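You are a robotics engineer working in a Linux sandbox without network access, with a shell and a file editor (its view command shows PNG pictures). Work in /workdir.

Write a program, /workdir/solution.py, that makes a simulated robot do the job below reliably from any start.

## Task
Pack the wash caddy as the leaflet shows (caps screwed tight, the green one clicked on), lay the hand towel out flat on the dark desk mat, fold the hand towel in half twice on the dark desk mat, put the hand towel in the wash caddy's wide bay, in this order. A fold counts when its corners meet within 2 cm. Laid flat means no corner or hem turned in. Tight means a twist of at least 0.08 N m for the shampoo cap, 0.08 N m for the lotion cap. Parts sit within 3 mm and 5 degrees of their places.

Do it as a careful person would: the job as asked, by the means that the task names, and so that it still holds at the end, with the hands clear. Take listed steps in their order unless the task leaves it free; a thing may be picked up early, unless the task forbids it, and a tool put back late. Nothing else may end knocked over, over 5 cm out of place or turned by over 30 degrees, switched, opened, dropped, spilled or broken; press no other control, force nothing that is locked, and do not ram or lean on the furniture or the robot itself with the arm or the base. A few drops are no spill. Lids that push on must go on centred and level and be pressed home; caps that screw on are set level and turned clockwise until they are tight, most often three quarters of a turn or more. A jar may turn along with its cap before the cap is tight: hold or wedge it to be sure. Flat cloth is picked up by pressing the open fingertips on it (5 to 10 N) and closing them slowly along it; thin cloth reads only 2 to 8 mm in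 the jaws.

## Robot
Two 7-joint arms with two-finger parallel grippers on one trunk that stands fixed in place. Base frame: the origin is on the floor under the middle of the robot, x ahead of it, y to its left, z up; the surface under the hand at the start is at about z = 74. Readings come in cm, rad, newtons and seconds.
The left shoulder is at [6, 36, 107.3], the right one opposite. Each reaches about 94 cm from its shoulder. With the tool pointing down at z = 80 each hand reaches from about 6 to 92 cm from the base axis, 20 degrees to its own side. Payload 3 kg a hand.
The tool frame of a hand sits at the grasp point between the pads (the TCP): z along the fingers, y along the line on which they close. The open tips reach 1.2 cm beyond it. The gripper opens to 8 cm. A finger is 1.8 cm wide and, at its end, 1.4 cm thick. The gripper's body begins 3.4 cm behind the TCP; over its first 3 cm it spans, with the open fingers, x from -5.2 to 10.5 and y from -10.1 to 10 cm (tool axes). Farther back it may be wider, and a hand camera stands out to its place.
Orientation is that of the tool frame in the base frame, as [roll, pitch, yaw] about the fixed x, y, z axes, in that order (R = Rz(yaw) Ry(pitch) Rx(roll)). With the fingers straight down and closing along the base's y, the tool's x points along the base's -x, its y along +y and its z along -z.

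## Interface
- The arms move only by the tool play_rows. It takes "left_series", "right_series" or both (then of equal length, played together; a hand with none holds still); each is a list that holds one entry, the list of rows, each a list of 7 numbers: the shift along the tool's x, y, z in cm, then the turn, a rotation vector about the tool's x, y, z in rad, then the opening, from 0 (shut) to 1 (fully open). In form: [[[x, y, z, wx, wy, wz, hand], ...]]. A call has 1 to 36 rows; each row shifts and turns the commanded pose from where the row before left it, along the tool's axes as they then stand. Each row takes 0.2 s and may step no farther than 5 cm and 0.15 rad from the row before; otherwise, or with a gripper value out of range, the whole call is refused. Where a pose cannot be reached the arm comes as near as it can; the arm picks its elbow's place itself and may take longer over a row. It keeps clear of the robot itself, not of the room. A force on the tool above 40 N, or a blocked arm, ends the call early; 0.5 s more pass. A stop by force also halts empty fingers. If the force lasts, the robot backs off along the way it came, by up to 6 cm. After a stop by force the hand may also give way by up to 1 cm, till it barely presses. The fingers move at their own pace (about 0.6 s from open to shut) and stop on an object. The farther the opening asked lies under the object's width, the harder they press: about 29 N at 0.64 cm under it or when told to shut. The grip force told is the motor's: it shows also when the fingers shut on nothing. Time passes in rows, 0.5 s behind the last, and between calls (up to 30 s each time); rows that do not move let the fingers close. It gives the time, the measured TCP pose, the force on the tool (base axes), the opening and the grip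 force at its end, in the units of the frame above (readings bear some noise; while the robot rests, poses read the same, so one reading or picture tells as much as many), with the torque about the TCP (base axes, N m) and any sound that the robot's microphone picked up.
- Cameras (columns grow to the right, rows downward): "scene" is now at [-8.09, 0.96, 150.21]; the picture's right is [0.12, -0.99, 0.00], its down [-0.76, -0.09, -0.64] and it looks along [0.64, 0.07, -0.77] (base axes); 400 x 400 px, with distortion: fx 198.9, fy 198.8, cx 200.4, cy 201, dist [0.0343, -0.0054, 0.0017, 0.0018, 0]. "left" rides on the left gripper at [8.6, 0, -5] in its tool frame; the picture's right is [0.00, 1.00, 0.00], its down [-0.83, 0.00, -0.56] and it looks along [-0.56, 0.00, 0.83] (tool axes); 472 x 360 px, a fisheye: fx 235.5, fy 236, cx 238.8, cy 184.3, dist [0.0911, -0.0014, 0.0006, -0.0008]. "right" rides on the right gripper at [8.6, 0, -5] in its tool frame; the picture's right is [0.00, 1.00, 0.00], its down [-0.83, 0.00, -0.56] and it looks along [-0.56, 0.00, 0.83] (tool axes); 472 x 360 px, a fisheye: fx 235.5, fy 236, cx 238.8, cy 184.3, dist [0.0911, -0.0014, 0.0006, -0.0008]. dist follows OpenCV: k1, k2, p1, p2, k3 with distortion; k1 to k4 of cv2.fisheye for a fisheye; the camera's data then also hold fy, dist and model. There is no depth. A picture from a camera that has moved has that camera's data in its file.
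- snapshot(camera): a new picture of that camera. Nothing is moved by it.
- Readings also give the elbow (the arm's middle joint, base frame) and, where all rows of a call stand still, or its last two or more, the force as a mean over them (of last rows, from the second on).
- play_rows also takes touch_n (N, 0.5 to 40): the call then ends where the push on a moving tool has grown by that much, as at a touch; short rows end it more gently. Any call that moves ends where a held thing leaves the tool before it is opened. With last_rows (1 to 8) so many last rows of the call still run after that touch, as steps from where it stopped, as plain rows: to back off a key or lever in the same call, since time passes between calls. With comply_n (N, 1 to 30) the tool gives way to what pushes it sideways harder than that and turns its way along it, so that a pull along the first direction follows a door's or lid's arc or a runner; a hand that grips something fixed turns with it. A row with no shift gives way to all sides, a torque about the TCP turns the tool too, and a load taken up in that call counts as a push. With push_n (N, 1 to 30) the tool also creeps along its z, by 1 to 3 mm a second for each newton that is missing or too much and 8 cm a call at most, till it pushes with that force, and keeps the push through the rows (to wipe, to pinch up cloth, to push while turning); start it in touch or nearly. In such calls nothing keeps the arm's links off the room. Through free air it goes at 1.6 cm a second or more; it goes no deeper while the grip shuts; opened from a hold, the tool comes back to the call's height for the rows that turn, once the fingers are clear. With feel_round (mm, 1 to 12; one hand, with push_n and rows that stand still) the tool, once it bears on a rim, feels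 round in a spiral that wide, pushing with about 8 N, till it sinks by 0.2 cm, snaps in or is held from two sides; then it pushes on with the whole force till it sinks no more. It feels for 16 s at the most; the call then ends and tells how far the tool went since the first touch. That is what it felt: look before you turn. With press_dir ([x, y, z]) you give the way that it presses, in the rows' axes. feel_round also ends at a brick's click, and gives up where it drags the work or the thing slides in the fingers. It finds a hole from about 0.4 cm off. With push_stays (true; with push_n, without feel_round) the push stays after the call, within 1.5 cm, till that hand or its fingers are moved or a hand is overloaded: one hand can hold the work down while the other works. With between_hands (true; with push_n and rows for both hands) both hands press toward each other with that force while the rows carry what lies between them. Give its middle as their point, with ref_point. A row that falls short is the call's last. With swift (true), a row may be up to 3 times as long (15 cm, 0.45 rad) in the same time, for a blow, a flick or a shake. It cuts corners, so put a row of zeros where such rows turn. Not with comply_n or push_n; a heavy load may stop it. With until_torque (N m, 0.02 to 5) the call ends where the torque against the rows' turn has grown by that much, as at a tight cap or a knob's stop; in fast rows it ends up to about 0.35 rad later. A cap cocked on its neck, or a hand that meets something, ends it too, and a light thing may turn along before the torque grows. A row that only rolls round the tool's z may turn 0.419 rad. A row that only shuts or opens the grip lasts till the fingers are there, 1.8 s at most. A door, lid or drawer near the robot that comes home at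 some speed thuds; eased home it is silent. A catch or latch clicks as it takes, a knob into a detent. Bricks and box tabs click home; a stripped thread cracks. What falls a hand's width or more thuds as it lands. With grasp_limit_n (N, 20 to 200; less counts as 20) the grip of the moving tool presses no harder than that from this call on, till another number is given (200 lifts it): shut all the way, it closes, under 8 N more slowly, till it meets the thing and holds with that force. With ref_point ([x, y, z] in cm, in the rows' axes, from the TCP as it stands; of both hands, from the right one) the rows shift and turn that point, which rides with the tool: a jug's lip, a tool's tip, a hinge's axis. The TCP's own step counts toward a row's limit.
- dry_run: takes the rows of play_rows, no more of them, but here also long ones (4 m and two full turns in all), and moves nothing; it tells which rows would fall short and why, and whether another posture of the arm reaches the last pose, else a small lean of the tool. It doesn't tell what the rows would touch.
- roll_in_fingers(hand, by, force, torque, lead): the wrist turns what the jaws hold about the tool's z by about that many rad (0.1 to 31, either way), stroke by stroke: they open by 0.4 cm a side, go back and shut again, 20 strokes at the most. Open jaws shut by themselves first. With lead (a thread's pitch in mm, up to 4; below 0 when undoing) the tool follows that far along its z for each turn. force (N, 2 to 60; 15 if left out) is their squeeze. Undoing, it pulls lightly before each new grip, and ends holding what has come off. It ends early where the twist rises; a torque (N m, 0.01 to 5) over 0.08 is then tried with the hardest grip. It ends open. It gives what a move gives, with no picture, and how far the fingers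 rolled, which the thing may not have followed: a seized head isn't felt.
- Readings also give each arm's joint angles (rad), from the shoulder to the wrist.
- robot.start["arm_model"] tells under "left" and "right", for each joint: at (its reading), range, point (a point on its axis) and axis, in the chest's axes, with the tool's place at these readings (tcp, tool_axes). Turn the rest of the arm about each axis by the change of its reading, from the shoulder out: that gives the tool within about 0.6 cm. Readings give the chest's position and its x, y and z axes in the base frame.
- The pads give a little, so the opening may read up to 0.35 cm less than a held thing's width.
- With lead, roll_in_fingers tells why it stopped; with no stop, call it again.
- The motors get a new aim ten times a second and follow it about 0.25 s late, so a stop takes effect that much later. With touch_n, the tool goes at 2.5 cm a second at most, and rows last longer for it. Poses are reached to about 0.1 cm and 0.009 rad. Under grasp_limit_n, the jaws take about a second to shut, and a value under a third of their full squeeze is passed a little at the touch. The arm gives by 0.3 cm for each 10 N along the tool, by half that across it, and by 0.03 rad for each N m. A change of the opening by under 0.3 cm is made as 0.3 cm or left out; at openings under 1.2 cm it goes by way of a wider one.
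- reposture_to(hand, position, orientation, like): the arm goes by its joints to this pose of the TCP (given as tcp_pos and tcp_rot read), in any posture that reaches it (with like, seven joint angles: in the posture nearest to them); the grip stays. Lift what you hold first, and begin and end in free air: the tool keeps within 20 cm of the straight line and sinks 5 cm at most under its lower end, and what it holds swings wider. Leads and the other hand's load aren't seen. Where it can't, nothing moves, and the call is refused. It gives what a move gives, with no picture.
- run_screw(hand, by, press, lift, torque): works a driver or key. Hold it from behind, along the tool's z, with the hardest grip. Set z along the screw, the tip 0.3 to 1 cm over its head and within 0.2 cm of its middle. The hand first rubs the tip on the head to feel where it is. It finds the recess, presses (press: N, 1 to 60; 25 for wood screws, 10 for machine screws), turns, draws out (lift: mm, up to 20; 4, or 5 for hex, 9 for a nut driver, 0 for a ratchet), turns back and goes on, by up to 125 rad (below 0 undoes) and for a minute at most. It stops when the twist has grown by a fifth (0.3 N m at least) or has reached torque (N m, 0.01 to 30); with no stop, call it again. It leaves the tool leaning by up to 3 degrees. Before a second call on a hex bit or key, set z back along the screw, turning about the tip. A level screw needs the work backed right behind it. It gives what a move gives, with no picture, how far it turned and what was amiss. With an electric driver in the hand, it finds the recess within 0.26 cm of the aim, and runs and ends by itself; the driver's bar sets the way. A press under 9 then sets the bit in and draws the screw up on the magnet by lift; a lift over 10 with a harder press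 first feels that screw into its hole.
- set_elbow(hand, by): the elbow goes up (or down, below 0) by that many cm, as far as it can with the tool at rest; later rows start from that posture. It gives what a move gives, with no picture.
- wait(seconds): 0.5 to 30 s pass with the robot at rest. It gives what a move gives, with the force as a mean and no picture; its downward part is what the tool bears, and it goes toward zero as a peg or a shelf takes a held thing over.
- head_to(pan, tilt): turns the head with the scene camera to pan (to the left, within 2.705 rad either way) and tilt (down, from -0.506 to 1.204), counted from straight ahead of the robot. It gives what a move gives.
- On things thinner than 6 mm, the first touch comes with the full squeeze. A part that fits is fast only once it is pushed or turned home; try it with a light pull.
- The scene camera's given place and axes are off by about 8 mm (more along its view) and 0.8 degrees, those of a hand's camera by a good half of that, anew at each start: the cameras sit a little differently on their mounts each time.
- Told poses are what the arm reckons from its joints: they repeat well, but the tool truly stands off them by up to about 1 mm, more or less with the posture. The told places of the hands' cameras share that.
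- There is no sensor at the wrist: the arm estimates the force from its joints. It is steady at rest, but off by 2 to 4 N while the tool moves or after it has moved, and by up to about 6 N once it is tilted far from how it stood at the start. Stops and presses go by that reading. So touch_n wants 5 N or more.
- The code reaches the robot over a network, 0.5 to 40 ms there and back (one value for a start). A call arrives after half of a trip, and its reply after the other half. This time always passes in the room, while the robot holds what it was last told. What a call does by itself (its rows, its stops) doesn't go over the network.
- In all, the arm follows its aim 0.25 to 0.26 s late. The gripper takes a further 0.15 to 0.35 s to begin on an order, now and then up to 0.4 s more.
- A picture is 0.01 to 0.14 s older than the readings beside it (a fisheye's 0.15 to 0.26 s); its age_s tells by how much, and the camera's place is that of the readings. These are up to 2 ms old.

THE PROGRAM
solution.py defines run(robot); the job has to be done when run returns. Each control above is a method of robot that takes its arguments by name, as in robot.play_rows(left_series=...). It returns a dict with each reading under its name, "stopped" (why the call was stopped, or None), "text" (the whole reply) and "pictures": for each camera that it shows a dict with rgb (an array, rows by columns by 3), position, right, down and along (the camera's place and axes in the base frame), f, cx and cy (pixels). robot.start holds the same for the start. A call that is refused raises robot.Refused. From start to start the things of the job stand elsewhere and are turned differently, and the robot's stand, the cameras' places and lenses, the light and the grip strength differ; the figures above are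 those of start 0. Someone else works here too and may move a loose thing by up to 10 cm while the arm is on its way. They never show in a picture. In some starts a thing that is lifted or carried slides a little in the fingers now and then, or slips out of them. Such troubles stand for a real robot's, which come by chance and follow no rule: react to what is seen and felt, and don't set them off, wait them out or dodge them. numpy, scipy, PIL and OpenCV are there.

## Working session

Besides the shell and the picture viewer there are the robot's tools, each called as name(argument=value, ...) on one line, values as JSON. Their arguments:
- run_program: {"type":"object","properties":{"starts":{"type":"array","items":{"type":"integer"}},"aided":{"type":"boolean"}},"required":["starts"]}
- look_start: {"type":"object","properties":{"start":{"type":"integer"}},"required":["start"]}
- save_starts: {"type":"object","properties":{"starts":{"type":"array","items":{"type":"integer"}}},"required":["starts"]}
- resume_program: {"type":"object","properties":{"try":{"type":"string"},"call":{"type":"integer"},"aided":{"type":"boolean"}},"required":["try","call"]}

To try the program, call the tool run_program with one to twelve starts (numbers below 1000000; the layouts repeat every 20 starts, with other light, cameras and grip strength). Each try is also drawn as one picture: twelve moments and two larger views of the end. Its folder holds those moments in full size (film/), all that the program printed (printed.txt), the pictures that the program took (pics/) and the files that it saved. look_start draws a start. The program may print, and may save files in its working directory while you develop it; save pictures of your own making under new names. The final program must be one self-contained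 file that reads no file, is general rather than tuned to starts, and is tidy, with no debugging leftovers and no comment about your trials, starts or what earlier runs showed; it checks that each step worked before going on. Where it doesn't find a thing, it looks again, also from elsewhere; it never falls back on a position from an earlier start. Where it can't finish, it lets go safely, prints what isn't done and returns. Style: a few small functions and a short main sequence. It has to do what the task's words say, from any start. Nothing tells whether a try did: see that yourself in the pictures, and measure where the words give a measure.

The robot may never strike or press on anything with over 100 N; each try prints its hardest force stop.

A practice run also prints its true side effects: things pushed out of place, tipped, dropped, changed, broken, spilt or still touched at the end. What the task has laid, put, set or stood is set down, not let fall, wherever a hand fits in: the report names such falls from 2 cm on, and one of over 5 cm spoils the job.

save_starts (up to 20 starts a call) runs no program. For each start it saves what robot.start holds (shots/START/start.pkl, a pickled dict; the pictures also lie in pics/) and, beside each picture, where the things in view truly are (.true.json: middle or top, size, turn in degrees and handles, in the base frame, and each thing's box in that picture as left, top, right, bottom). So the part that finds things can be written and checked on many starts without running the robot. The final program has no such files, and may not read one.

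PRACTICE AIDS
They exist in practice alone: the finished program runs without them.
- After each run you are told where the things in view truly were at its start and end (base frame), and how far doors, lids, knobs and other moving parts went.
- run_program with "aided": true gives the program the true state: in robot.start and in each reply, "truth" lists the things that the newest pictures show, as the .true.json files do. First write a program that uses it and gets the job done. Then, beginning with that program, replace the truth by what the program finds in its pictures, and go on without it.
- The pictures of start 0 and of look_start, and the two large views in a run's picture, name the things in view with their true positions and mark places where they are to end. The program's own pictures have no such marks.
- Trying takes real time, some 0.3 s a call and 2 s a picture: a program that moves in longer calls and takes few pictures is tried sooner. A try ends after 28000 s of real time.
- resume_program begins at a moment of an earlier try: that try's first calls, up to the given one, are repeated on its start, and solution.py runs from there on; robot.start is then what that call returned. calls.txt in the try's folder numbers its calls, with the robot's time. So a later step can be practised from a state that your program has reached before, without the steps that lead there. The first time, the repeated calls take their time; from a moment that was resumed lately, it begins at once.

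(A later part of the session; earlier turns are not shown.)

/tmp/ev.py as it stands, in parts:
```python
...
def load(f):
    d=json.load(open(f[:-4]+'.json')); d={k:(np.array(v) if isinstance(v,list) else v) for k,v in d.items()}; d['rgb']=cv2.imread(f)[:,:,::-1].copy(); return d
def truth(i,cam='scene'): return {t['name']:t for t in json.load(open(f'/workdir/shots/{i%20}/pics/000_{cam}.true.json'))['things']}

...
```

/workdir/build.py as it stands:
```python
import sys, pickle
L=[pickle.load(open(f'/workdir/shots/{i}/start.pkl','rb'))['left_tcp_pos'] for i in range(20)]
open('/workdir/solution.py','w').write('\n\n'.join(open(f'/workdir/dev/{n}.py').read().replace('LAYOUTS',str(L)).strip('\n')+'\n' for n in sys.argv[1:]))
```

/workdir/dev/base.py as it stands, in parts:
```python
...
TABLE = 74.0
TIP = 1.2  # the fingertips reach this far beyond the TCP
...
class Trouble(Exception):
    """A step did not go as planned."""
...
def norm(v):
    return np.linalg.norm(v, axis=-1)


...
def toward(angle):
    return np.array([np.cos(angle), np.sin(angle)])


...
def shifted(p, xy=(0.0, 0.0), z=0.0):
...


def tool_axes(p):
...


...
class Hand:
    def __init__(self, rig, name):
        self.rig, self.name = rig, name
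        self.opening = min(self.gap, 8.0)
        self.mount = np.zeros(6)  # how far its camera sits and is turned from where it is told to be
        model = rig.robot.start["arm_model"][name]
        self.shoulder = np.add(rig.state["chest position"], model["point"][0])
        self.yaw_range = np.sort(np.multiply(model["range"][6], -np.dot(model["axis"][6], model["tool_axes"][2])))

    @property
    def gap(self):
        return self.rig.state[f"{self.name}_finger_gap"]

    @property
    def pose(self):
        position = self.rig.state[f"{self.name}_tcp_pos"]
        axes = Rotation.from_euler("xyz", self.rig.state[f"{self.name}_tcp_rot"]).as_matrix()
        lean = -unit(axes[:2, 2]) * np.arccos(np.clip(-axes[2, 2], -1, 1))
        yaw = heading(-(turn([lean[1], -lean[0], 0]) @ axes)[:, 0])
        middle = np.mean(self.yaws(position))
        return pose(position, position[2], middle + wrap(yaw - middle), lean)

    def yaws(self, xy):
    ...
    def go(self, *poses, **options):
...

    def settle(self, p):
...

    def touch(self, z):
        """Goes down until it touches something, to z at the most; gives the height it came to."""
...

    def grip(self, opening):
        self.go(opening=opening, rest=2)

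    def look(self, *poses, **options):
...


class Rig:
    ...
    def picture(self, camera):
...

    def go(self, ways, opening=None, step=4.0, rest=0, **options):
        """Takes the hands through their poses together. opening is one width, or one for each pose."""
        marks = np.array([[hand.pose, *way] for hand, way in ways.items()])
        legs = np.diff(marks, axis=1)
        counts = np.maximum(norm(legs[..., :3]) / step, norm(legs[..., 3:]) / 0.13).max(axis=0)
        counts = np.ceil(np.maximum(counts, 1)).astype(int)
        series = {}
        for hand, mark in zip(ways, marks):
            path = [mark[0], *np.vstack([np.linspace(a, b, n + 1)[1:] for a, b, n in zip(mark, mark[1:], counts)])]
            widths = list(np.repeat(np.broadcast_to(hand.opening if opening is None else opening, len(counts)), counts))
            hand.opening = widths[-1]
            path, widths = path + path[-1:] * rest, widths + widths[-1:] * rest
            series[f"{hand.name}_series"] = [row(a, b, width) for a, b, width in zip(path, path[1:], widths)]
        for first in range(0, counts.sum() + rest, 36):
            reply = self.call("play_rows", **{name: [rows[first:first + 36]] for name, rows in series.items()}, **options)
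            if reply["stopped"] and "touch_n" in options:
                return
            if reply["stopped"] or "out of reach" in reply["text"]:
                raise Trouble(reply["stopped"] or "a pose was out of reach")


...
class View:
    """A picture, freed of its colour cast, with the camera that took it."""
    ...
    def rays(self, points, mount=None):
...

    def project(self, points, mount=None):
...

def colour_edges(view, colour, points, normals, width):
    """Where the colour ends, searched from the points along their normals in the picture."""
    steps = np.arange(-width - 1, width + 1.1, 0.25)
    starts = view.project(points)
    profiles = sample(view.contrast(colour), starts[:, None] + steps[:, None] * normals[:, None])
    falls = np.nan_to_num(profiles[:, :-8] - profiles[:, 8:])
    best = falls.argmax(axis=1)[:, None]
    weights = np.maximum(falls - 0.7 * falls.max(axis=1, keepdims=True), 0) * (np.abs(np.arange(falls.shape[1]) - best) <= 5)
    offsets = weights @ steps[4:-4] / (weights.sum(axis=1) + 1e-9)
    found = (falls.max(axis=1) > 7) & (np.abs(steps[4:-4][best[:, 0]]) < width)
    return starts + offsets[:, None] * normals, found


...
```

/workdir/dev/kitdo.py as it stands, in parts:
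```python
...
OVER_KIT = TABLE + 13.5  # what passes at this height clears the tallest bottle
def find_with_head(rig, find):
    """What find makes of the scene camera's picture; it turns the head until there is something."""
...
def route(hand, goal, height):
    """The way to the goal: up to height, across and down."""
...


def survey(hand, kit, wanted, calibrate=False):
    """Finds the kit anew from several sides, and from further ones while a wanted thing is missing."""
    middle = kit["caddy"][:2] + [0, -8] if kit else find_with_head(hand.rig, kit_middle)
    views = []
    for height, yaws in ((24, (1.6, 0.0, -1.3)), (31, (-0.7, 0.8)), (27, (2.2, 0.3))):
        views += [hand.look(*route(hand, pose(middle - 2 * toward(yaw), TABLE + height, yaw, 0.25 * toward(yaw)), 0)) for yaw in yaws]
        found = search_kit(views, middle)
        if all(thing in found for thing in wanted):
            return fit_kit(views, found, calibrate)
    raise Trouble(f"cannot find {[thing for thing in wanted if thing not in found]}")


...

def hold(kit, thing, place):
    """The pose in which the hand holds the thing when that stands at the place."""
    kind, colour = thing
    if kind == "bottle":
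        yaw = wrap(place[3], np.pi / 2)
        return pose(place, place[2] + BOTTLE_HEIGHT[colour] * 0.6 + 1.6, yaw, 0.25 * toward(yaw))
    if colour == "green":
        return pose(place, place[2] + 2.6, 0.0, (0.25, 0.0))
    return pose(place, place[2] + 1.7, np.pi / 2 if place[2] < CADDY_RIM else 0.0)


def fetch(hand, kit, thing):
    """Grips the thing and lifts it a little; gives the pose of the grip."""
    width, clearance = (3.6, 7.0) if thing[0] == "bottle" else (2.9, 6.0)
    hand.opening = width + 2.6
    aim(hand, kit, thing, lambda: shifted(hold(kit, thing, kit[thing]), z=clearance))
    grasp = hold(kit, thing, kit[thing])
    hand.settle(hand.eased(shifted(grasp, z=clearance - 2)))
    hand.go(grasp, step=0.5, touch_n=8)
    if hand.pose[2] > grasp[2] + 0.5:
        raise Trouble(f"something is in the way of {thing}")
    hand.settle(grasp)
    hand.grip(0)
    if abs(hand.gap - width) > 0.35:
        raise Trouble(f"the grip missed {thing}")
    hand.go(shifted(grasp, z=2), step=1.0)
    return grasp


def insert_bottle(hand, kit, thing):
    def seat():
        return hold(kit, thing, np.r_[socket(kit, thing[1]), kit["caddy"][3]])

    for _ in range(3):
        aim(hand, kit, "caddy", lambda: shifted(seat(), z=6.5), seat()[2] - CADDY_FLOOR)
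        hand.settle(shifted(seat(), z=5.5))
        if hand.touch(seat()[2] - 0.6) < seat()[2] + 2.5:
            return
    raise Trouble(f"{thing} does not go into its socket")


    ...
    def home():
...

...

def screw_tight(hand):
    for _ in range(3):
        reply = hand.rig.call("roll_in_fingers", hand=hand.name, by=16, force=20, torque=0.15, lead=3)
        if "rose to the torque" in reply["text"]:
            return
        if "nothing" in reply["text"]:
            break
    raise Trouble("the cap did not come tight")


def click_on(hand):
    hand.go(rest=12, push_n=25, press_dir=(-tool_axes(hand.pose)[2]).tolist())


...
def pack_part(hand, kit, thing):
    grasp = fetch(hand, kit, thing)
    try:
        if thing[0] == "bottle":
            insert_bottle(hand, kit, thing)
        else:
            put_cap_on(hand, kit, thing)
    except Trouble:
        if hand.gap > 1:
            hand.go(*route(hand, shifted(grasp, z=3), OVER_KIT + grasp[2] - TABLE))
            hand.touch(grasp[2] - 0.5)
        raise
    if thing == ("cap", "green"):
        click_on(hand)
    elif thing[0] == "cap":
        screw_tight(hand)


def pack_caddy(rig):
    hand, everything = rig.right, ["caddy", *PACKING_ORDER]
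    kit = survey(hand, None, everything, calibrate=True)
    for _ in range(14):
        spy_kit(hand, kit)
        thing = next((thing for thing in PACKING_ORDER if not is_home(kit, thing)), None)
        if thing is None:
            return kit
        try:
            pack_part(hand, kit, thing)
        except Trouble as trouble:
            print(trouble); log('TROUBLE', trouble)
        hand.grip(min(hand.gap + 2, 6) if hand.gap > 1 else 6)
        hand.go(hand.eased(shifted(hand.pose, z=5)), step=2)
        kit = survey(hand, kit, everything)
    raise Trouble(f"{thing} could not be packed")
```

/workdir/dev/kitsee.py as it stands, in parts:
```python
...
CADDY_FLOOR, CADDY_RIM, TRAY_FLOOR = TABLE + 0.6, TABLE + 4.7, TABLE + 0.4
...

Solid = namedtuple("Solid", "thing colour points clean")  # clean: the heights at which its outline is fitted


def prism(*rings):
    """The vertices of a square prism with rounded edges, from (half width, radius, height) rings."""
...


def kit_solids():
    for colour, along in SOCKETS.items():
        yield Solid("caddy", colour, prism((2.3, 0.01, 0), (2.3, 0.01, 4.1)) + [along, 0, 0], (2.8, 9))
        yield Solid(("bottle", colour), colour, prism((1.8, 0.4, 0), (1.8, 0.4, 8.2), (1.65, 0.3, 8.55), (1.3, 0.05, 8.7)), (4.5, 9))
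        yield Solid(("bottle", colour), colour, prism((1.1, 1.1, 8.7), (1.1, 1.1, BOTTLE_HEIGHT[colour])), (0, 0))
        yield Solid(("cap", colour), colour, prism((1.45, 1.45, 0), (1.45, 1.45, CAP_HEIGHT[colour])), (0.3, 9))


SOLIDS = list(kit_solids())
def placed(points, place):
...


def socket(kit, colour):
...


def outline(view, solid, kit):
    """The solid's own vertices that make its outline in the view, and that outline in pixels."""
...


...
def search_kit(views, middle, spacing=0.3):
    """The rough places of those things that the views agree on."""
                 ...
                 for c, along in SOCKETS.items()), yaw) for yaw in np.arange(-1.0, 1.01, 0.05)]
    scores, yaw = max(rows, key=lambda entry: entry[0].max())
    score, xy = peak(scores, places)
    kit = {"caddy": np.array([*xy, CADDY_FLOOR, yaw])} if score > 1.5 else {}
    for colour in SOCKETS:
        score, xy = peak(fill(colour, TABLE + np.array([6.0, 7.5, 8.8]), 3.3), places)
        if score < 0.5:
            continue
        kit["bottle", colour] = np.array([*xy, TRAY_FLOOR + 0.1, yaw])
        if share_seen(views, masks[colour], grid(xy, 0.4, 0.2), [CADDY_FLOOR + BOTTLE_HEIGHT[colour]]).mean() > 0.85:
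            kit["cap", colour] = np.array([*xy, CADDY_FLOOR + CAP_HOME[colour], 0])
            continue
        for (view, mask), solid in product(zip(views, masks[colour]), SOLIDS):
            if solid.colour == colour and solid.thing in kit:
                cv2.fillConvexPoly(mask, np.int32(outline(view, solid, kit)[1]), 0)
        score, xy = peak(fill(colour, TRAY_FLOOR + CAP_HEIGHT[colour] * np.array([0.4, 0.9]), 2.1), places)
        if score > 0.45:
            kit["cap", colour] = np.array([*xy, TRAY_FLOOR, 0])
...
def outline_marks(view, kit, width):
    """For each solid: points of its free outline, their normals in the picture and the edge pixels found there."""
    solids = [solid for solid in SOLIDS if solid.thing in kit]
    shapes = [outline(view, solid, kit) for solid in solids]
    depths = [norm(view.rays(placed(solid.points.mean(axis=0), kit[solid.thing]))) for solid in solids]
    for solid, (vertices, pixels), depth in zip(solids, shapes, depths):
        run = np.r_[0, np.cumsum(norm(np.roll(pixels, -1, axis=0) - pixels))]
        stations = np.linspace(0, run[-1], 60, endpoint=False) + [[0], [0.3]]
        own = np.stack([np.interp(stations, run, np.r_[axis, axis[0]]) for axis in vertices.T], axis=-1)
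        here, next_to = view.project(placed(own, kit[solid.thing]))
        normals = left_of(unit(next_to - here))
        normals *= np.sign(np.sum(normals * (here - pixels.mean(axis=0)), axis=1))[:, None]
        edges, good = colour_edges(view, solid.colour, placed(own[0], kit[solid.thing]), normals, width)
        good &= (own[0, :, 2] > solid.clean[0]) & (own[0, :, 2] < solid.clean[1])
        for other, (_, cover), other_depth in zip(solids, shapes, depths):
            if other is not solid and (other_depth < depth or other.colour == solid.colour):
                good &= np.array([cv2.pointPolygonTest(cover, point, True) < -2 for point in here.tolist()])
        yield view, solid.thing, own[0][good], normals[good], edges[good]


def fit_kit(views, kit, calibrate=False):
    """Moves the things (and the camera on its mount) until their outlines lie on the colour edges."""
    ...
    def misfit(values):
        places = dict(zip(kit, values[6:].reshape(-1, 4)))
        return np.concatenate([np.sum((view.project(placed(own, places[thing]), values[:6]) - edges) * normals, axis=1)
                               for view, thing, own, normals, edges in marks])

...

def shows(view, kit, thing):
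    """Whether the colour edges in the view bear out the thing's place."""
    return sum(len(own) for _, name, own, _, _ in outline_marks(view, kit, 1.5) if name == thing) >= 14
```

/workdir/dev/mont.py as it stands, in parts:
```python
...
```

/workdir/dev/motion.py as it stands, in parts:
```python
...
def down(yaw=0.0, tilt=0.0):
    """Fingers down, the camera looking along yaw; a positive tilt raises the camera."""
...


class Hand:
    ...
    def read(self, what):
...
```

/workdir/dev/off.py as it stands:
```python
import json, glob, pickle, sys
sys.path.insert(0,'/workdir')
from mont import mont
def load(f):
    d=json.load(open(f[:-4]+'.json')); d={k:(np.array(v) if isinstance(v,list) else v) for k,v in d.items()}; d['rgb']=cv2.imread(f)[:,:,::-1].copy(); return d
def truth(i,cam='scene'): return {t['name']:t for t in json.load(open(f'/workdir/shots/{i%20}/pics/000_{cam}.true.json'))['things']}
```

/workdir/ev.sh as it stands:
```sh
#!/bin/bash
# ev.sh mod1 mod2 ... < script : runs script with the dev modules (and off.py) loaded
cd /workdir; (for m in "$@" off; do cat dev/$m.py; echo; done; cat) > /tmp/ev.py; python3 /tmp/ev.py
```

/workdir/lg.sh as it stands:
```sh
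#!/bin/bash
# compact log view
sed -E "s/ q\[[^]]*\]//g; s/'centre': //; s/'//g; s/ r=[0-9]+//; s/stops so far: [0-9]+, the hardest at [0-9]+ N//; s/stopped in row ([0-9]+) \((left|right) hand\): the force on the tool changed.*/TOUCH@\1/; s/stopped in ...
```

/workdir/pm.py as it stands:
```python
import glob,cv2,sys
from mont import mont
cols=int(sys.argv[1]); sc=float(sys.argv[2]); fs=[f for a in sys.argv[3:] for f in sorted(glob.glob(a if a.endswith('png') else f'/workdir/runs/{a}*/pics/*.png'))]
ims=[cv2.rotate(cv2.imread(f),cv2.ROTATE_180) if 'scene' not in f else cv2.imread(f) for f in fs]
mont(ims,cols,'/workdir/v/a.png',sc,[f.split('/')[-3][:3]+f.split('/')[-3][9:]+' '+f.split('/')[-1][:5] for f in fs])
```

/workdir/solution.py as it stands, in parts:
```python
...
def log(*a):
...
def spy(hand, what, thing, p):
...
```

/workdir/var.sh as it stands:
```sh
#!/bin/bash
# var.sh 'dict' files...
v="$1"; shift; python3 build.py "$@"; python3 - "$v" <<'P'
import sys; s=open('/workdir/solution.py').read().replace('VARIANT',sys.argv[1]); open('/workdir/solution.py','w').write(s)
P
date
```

View /workdir/runs/013_start6/film.png

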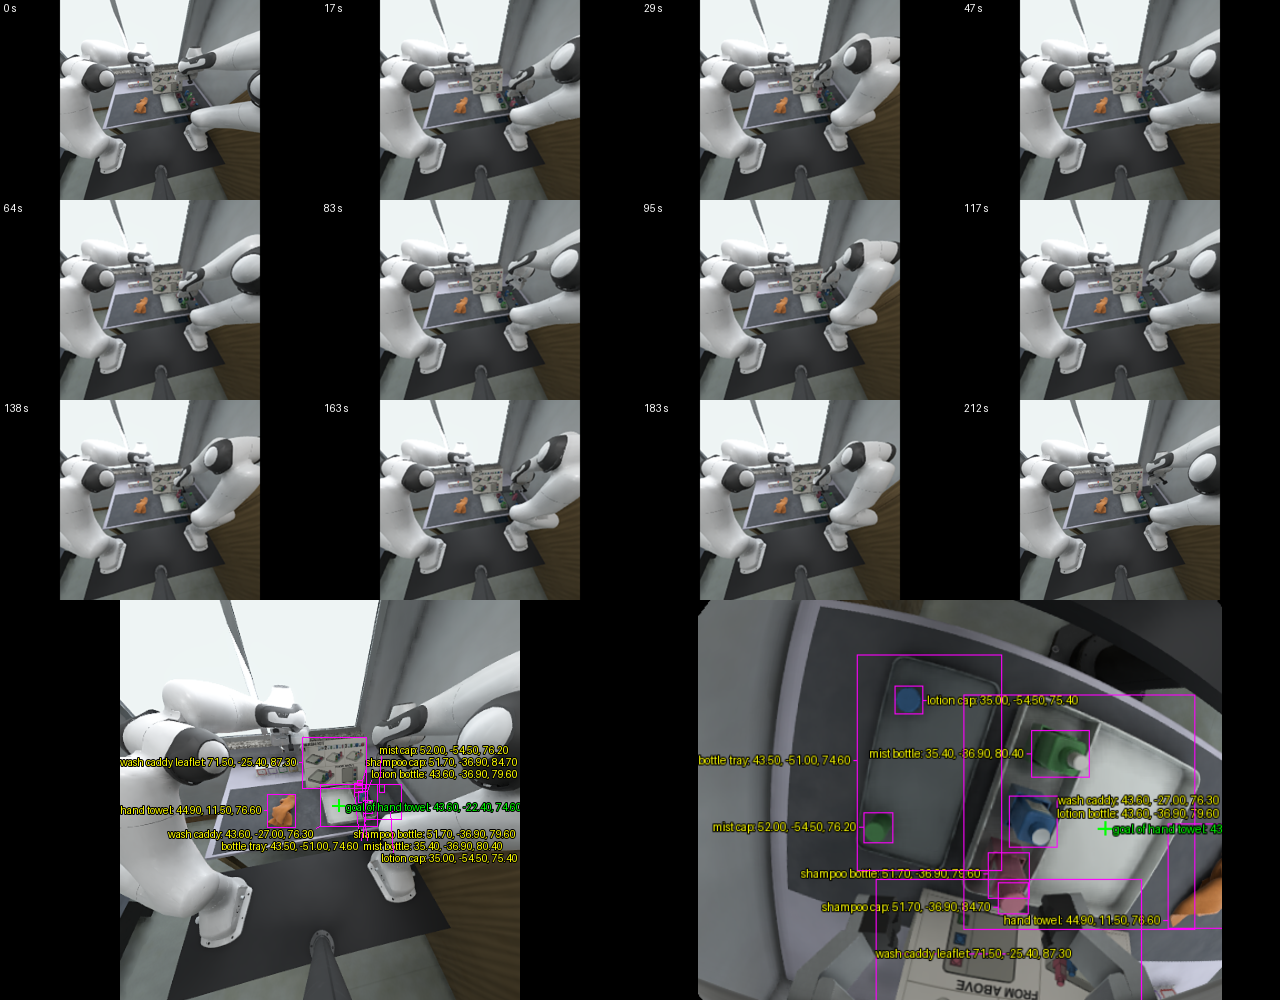

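```bash
cd /workdir; ./lg.sh runs/013_start1/log.txt | sed -n '/#138/,/#153/p' | cut -c1-150;  python3 pm.py 3 1.0 runs/013_start1/pics/{012,020,078,087,143,14[89]}_right.png; ls runs/013_start1/pics | grep png | head -50 | tr '\n' ' '
```

```text
 #138 t=375.5 {touch_n: 8} r:p[67.04,-49.32,77.1] F[0.8,0.3,-0.5] g5.55
 #139 t=376.3 r:p[67.03,-49.31,76.94] F[0.6,0.6,-0.5] g5.55
 #140 t=377.8 r:p[67.05,-49.26,76.95] F[0.7,0.3,-1.2] g2.85
 #141 t=378.9 r:p[67.06,-49.33,78.97] F[1.3,-0.4,-1.9] g2.85
 #142 t=382.2 r:p[50.27,-32.13,92.25] F[-0.2,0.1,-1.5] g2.85
 #143 snap right
 #144 t=386.8 r:p[58.51,-42.39,98.09] F[-0.2,1.7,-0.6] g2.85
 #145 snap right
 #146 t=390.8 r:p[56.45,-40.42,97.98] F[-0.1,0.9,-1.7] g2.85
 #147 snap right
 #148 t=394.5 r:p[57.95,-38.58,98.05] F[-0.3,0.3,-0.8] g2.85
 #149 snap right
 #150 t=398.6 r:p[50.29,-32.01,92.29] F[-0.6,1.3,-1.8] g2.85
 #151 snap right
 #152 t=403.0 r:p[58.45,-42.35,98.06] F[1.6,1.2,-1.5] g2.85
 #153 snap right
000_left.png 000_right.png 000_scene.png 001_scene.png 003_right.png 006_right.png 008_right.png 011_right.png 025_right.png 033_right.png 035_right.png 038_right.png 040_right.png 053_right.png 061_right.png 063_right.png 066_right.png 068_right.png 079_right.png 087_right.png 089_right.png 092_right.png 095_right.png 106_right.png 110_right.png 119_right.png 121_right.png 124_right.png 126_right.png 138_right.png 140_right.png 143_right.png 145_right.png 147_right.png 149_right.png 159_right.png 161_right.png 163_right.png 165_right.png 173_right.png 175_right.png 177_right.png 180_right.png 182_right.png 184_right.png 186_right.png 188_right.png 190_right.png 193_right.png 195_right.png 
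```

View /workdir/v/a.png

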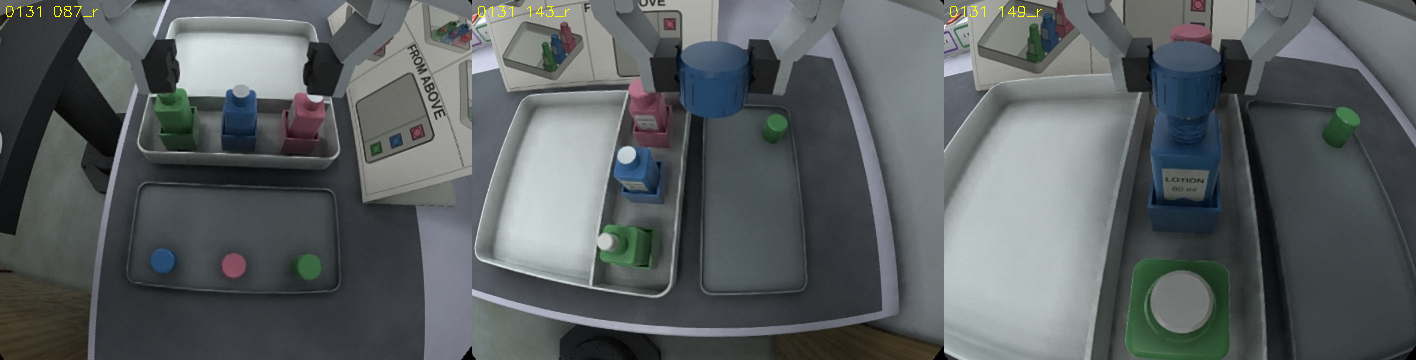

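```bash
cd /workdir; cat > /tmp/t2.py <<'P'
fs=sorted(glob.glob('runs/013_start1/pics/*right.png'))
fs=[f for f in fs if norm(load(f)['position']-[43.3,-32.1,99.2])<2][:1]
m=np.array([0.426,-0.205,0.19,-0.006,-0.0,-0.002])
kit={'caddy':np.array([58.5,-32.45,74.6,-.05]),('bottle','green'):np.array([50.27,-32.0,74.5,-.05]),('bottle','blue'):np.array([58.45,-32.4,74.5,-.05]),('bottle','pink'):np.array([66.65,-32.85,74.5,-.05])}
ims=[]
for f in fs:
    v=View(load(f),m); k=fit_kit([v],kit); im=cv2.resize(cv2.imread(f),None,fx=3,fy=3,interpolation=cv2.INTER_CUBIC)
    for s in SOLIDS:
        if s.thing in k: cv2.polylines(im,[np.int32((outline(v,s,k)[1]*3+1)*16)],True,(0,255,255),1,cv2.LINE_AA,4)
    for _,n,own,nor,e in outline_marks(v,k,1.5):
        print(n,len(own))
        for p in e: cv2.circle(im,np.int32(p*3+1).tolist(),2,(0,0,255),-1)
    cv2.imwrite('v/a.png',cv2.rotate(im,cv2.ROTATE_180)[:,300:1100])
P
./ev.sh base kitsee < /tmp/t2.py
```

```text
caddy 0
('bottle', 'pink') 3
('bottle', 'pink') 0
caddy 10
('bottle', 'green') 8
('bottle', 'green') 0
caddy 5
('bottle', 'blue') 0
('bottle', 'blue') 0
```

View /workdir/v/a.png

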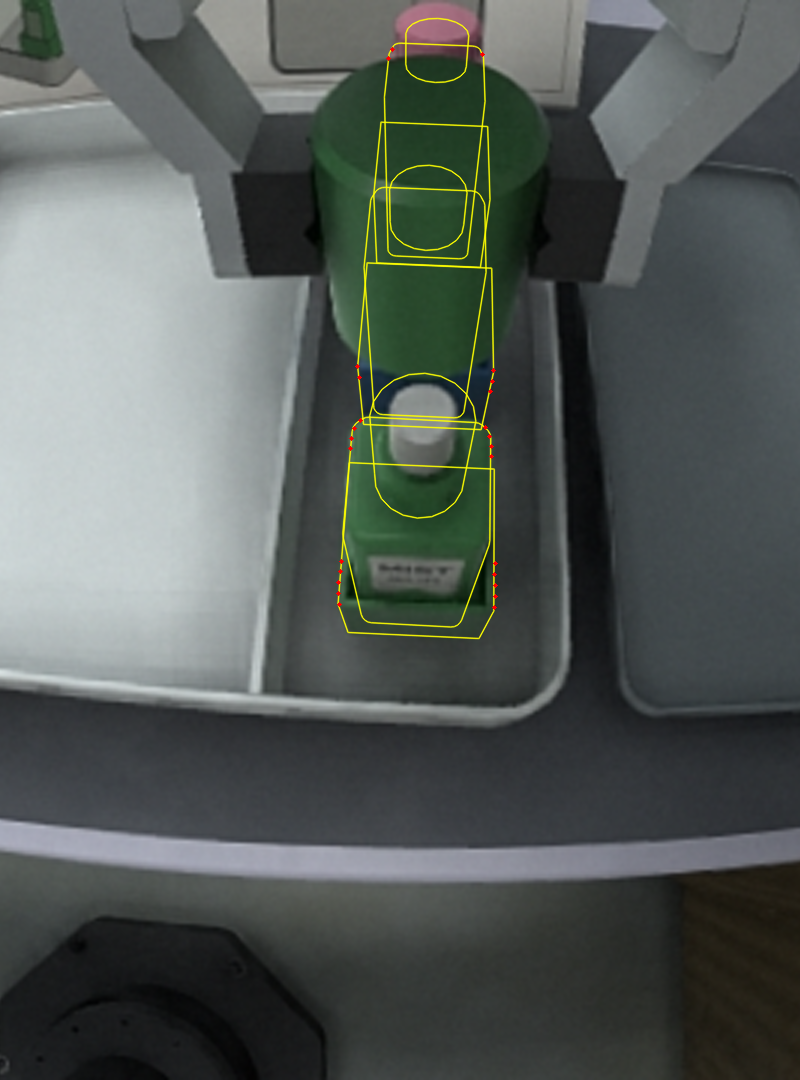

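```bash
cd /workdir; cat > /tmp/t3.py <<'P'
NAMES={('bottle','pink'):'shampoo bottle',('bottle','green'):'mist bottle',('bottle','blue'):'lotion bottle',('cap','pink'):'shampoo cap',('cap','green'):'mist cap',('cap','blue'):'lotion cap'}
def err(kit,i):
    T=truth(i); out={}
    for k,v in kit.items():
        t=np.array(T['wash caddy']['centre'][:2])+[0,-9.75] if k=='caddy' else np.array(T[NAMES[k]]['centre'][:2])
        out[k if k=='caddy' else k[0][0]+k[1][0]]=np.r_[v[:2]-t].round(2).tolist()
    return out
for i in (1,6):
  fs=sorted(glob.glob(f'runs/013_start{i}/pics/*right.png'))[1:]
  for sel in ((0,1,2),(0,1,2,3)):
    m=np.zeros(6); V=[View(load(fs[k]),m) for k in sel]
    kit=search_kit(V[:3],np.array(truth(i)['wash caddy']['centre'][:2])+[0,-18])
    kit=fit_kit(V,kit,True); print(i,sel, err(kit,i), m.round(3))
  for v in V:
    print('   single',err(fit_kit([v],kit),i))
    print('     res',[(round(float(np.mean(np.sum((v.project(placed(o,kit[n]))-e)*no,axis=1))),2),len(o)) for _,n,o,no,e in outline_marks(v,kit,2.5) if len(o)>3])
P
./ev.sh base kitsee < /tmp/t3.py
```

```text
1 (0, 1, 2) {'caddy': [0.1, 0.07], 'bp': [-0.05, 0.23], 'cp': [-0.17, 0.11], 'bg': [-0.11, 0.11], 'cg': [-0.17, -0.01], 'bb': [-0.18, 0.01], 'cb': [-0.16, 0.24]} [ 0.429 -0.206  0.189 -0.006 -0.    -0.001]
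1 (0, 1, 2, 3) {'caddy': [0.01, 0.11], 'bp': [-0.06, 0.18], 'cp': [-0.09, 0.12], 'bg': [-0.09, 0.13], 'cg': [-0.07, 0.06], 'bb': [-0.14, 0.1], 'cb': [-0.08, 0.17]} [ 0.403 -0.246  0.156 -0.007  0.001 -0.011]
   single {'caddy': [0.01, 0.14], 'bp': [-0.08, 0.12], 'cp': [-0.08, 0.11], 'bg': [-0.09, 0.12], 'cg': [-0.07, 0.07], 'bb': [-0.14, 0.08], 'cb': [-0.09, 0.16]}
     res [(-0.06, 28), (0.43, 23), (-0.1, 43), (-0.16, 28), (0.4, 20), (0.17, 37), (-0.08, 29), (0.28, 17), (-0.06, 35)]
   single {'caddy': [0.02, 0.11], 'bp': [-0.07, 0.19], 'cp': [-0.09, 0.11], 'bg': [-0.16, 0.14], 'cg': [-0.07, 0.07], 'bb': [-0.26, 0.12], 'cb': [-0.09, 0.14]}
     res [(-0.02, 28), (0.39, 35), (0.01, 34), (0.03, 30), (0.25, 22), (0.16, 39), (0.08, 29), (0.25, 22), (-0.16, 36)]
   single {'caddy': [0.0, 0.1], 'bp': [0.0, 0.27], 'cp': [-0.11, 0.17], 'bg': [-0.05, 0.25], 'cg': [-0.09, 0.14], 'bb': [-0.2, 0.17], 'cb': [-0.08, 0.23]}
     res [(-0.09, 42), (0.51, 23), (0.19, 25), (-0.11, 46), (0.42, 17), (0.32, 39), (-0.04, 45), (0.48, 16), (0.19, 30)]
   single {'caddy': [0.03, 0.12], 'bp': [-0.12, 0.17], 'cp': [-0.1, 0.12], 'bg': [0.3, 0.13], 'cg': [-0.0, 0.02], 'bb': [-0.12, 0.1], 'cb': [-0.08, 0.17]}
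     res [(0.07, 11), (0.5, 33), (0.01, 37), (0.02, 28), (0.51, 28), (0.05, 34), (-0.01, 18), (0.29, 8), (0.01, 36)]
6 (0, 1, 2) {'caddy': [-0.03, -0.11], 'bp': [-0.02, -0.05], 'cp': [-0.04, -0.07], 'bg': [-0.08, -0.07], 'cg': [-0.04, -0.11], 'bb': [-0.14, -0.08], 'cb': [-0.04, -0.1]} [-0.172 -0.196  0.085  0.003  0.003  0.002]
6 (0, 1, 2, 3) {'caddy': [-0.02, -0.1], 'bp': [-0.03, -0.05], 'cp': [-0.05, -0.09], 'bg': [-0.07, -0.07], 'cg': [-0.03, -0.12], 'bb': [-0.13, -0.09], 'cb': [-0.05, -0.09]} [-0.171 -0.173  0.058  0.004  0.003  0.002]
   single {'caddy': [-0.03, -0.06], 'bp': [-0.05, -0.11], 'cp': [-0.03, -0.09], 'bg': [-0.08, -0.15], 'cg': [-0.01, -0.12], 'bb': [-0.12, -0.11], 'cb': [-0.04, -0.13]}
     res [(-0.09, 28), (0.39, 21), (-0.18, 43), (-0.1, 28), (0.32, 20), (0.09, 37), (-0.13, 39), (0.28, 17), (-0.0, 35)]
   single {'caddy': [-0.01, -0.08], 'bp': [-0.03, -0.04], 'cp': [-0.05, -0.08], 'bg': [-0.15, -0.07], 'cg': [-0.05, -0.12], 'bb': [-0.26, -0.08], 'cb': [-0.04, -0.08]}
     res [(-0.0, 28), (0.25, 45), (-0.04, 34), (-0.0, 30), (0.32, 30), (0.31, 38), (-0.1, 29), (0.1, 28), (0.03, 35)]
   single {'caddy': [-0.02, -0.12], 'bp': [-0.01, -0.04], 'cp': [-0.06, -0.05], 'bg': [-0.04, 0.04], 'cg': [-0.07, -0.09], 'bb': [-0.18, -0.04], 'cb': [-0.08, -0.06]}
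     res [(-0.17, 42), (0.29, 24), (0.19, 26), (-0.16, 46), (0.46, 16), (0.25, 38), (-0.12, 45), (0.45, 17), (0.1, 31)]
   single {'caddy': [-0.02, -0.1], 'bp': [-0.11, -0.05], 'cp': [-0.07, -0.1], 'bg': [0.27, -0.07], 'cg': [0.04, -0.16], 'bb': [0.18, -0.05], 'cb': [-0.04, -0.07]}
     res [(-0.08, 16), (0.48, 33), (0.18, 31), (0.09, 27), (0.44, 28), (0.14, 36), (0.19, 14), (0.27, 10), (0.12, 36)]
```

```bash
cd /workdir; python3 - <<'P'
s=open('dev/kitsee.py').read()
s=s.replace('''        kit["bottle", colour] = np.array([*xy, TRAY_FLOOR + 0.1, yaw])
''','''        packed = "caddy" in kit and norm(xy - socket(kit, colour)[:2]) < 1.5
        kit["bottle", colour] = np.array([*xy, CADDY_FLOOR if packed else TRAY_FLOOR, yaw])
''')
open('dev/kitsee.py','w').write(s)
P
cat > /tmp/t4.py <<'P'
from scipy.optimize import minimize
sets=[]
for i,fs in ((0,sorted(glob.glob('runs/003_start0/pics/*right.png'))[1:]),(1,sorted(glob.glob('runs/013_start1/pics/*right.png'))[1:5]),(6,sorted(glob.glob('runs/013_start6/pics/*right.png'))[1:5])):
    m=np.zeros(6); V=[View(load(f),m) for f in fs]
    kit=fit_kit(V,search_kit(V,np.array(truth(i)['wash caddy']['centre'][:2])+[0,-18]),True)
    E=[(v,n,no,e,o) for v in V for _,n,o,no,e in outline_marks(v,kit,3) if n[0]=='bottle' and len(o)]
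    sets.append((kit,E))
def cost(p,show=False):
    pts=prism((p[0],p[1],0),(p[0],p[1],p[2]),(p[3],p[4],p[5]),(p[6],min(p[7],p[6]),p[8])); r=[]
    for kit,E in sets:
        for v,n,no,e,o in E:
            w=placed(pts,kit[n]); rays=v.rays(w); h=cv2.convexHull(np.float32(rays[:,:2]/rays[:,2:]),returnPoints=False)[:,0]
            w=w[h]; w=np.concatenate([w+(np.roll(w,-1,0)-w)*t for t in (0,.25,.5,.75)],1).reshape(-1,3)
            poly=np.float32(v.project(w)); r+=[cv2.pointPolygonTest(poly,q,True) for q in e.tolist()]
    r=np.array(r)
    if show: print(len(r),r.mean(),np.median(np.abs(r)))
    return np.log1p((r/0.4)**2).mean()
p0=np.array([1.8,.4,8.2,1.65,.3,8.55,1.3,.05,8.7]); print(cost(p0,True))
r=minimize(cost,p0,method='Nelder-Mead',options=dict(initial_simplex=np.vstack([p0,p0+np.eye(9)*0.12]),maxfev=900)); print(r.x.round(2),cost(r.x,True))
P
./ev.sh base kitsee < /tmp/t4.py
```

```text
1256 0.333019052746623 0.4098023123822604
0.9705140656237139
1256 0.012664966441588899 0.2774609144286174
[1.78 0.54 8.32 1.7  0.33 8.38 1.31 0.   8.63] 0.7203815803088878
```

```bash
cd /workdir; python3 - <<'P'
s=open('dev/kitsee.py').read()
s=s.replace("prism((1.8, 0.4, 0), (1.8, 0.4, 8.2), (1.65, 0.3, 8.55), (1.3, 0.05, 8.7))","prism((1.78, 0.5, 0), (1.78, 0.5, 8.32), (1.3, 0.05, 8.65))")
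s=s.replace('''        edges, good = colour_edges(view, solid.colour, placed(own[0], kit[solid.thing]), normals, width)
        good &= (own[0, :, 2] > solid.clean[0]) & (own[0, :, 2] < solid.clean[1])
''','''        edges, found = colour_edges(view, solid.colour, here, normals, width)
        free = (own[0, :, 2] > solid.clean[0]) & (own[0, :, 2] < solid.clean[1])
''')
s=s.replace("good &= np.array([cv2.point","free &= np.array([cv2.point")
s=s.replace("yield view, solid.thing, own[0][good], normals[good], edges[good]","yield Marks(view, solid.thing, own[0][free & found], normals[free & found], edges[free & found], free.sum())")
s=s.replace('''  # clean: the heights at which its outline is fitted
''','''  # clean: the heights at which its outline is fitted
Marks = namedtuple("Marks", "view thing points normals edges sought")
''')
s=s.replace('''np.sum((view.project(placed(own, places[thing]), values[:6]) - edges) * normals, axis=1)
                               for view, thing, own, normals, edges in marks])''','''np.sum((m.view.project(placed(m.points, places[m.thing]), values[:6]) - m.edges) * m.normals, axis=1)
                               for m in marks])''')
i=s.index('def shows')
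s=s[:i]+'''def support(view, kit, things):
    """The share of the things' free outline along which the view shows a colour edge."""
    marks = [m for m in outline_marks(view, kit, 1.5) if m.thing in things]
    return sum(len(m.points) for m in marks) / max(sum(m.sought for m in marks), 10)
'''
open('dev/kitsee.py','w').write(s)
s=open('dev/base.py').read()
s=s.replace('''def colour_edges(view, colour, points, normals, width):
    """Where the colour ends, searched from the points along their normals in the picture."""''','''def colour_edges(view, colour, starts, normals, width):
    """Where the colour ends, searched from these pixels along their normals."""''').replace("    starts = view.project(points)\n    profiles","    profiles")
s=s.replace('''if reply["stopped"] and "touch_n" in options:''','''if reply["stopped"] and ("touch_n" in options or "feel_round" in options):''')
s=s.replace('''    def grip(self, opening):''','''    def press(self, force, rows, **options):
        """Pushes straight down; gives the height it came to."""
        self.go(rest=rows, push_n=force, press_dir=(-tool_axes(self.pose)[2]).tolist(), **options)
        return self.pose[2]

    def grip(self, opening):''')
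open('dev/base.py','w').write(s)
s=open('dev/kitdo.py').read()
i=s.index('def survey'); j=s.index('def hold')
s=s[:i]+'''def survey(hand, kit, wanted):
    """Finds the kit anew from several sides, and from further ones while a wanted thing is missing.

    The first survey, with no kit yet, takes more views and also finds how the camera sits on its mount.
    """
    middle = kit["caddy"][:2] + [0, -8] if kit else find_with_head(hand.rig, kit_middle)
    views = []
    for x, y, z, yaw in ((-4, -2, 23, 1.6), (-2, 0, 24, 0.0), (3, 3, 23, -1.3), (-5, 7, 18, -0.3), (-5, -7, 18, 0.3),
                         (6, -3, 19, 1.7), (0, 0, 31, 0.8), (0, 0, 31, -0.7), (0, 0, 27, 2.2)):
        views.append(hand.look(*route(hand, pose(middle + [x, y], TABLE + z + (5 if hand.holds else 0), yaw, 0.25 * toward(yaw)), 0)))
        if len(views) >= (3 if kit else 6):
            found = search_kit(views, middle)
            if all(thing in found for thing in wanted):
                return fit_kit(views, found, calibrate=not kit)
    raise Trouble(f"cannot find {[thing for thing in wanted if thing not in found]}")


def aim(hand, kit, things, stance, hang=TIP):
    """Hovers over the things, and finds them again if they have moved. What the hand holds hangs that far down."""
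    for _ in range(4):
        view = hand.look(*route(hand, stance(), OVER_KIT + hang))
        if hang > TIP and not hand.holds:
            raise Trouble("it slipped out of the fingers")
        fitted = fit_kit([view], kit)
        moved = max(norm(fitted[thing][:2] - kit[thing][:2]) for thing in things)
        log('AIM', things, support(view, fitted, things), [(fitted[thing][:2] - kit[thing][:2]).round(2).tolist() for thing in things])
        if support(view, fitted, things) > 0.3 and moved < 0.6:
            kit.update({thing: (kit[thing] + fitted[thing]) / 2 for thing in things})
            return
        kit.update(survey(hand, kit, ["caddy", *things]))
    raise Trouble(f"cannot get a steady sight of {things}")


'''+s[j:]
s=s.replace("aim(hand, kit, thing, lambda","aim(hand, kit, [thing], lambda").replace('aim(hand, kit, "caddy", lambda','aim(hand, kit, ["caddy"], lambda')
s=s.replace('''    hand.settle(grasp)
''','')
s=s.replace('''        hand.settle(shifted(seat(), z=5.5))
''','''        hand.settle(shifted(seat(), z=5.5))
        spy(hand, 'over socket', thing, seat())
''')
i=s.index('    for _ in range(3):\n        aim(hand, kit, bottle'); j=s.index('def screw_tight')
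s=s[:i]+'''    aim(hand, kit, ["caddy", bottle], lambda: shifted(home(), z=neck + 3.5), 2.7)
    seated = home()[2] + 1.1
    for offset in ((0, 0), (0.2, 0), (-0.2, 0)):
        hand.settle(shifted(home(), offset, neck + 0.6))
        spy(hand, 'over neck', thing, home())
        if hand.touch(home()[2] - 0.3) < seated or hand.press(10, 6) < seated or hand.press(8, 5, feel_round=3) < seated:
            return
    raise Trouble(f"{thing} does not sit on its neck")


'''+s[j:]
s=s.replace('''    hand.go(rest=12, push_n=25, press_dir=(-tool_axes(hand.pose)[2]).tolist())''','''    hand.press(25, 12)''')
s=s.replace("if hand.gap > 1:\n            hand.go(*route","if hand.holds:\n            hand.go(*route").replace("if hand.gap > 1 else 6","if hand.holds else 6").replace(", everything, calibrate=True)",", everything)")
s=s.replace("for _ in range(14):","for _ in range(10):")
open('dev/kitdo.py','w').write(s)
s=open('dev/base.py').read()
s=s.replace('''    @property
    def pose(self):''','''    @property
    def holds(self):
        return self.opening == 0 and self.gap > 0.1

    @property
    def pose(self):''')
open('dev/base.py','w').write(s)
s=open('dev/kitdo.py').read()
s=s.replace("hand.grip(min(hand.gap + 2, 6) if hand.holds else 6)","hand.grip(5.5)")
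open('dev/kitdo.py','w').write(s)
P
./var.sh "" base dbg kitsee kitdo mk; python3 -c "import ast;ast.parse(open('solution.py').read())"
```

```text
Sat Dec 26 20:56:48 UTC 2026
```

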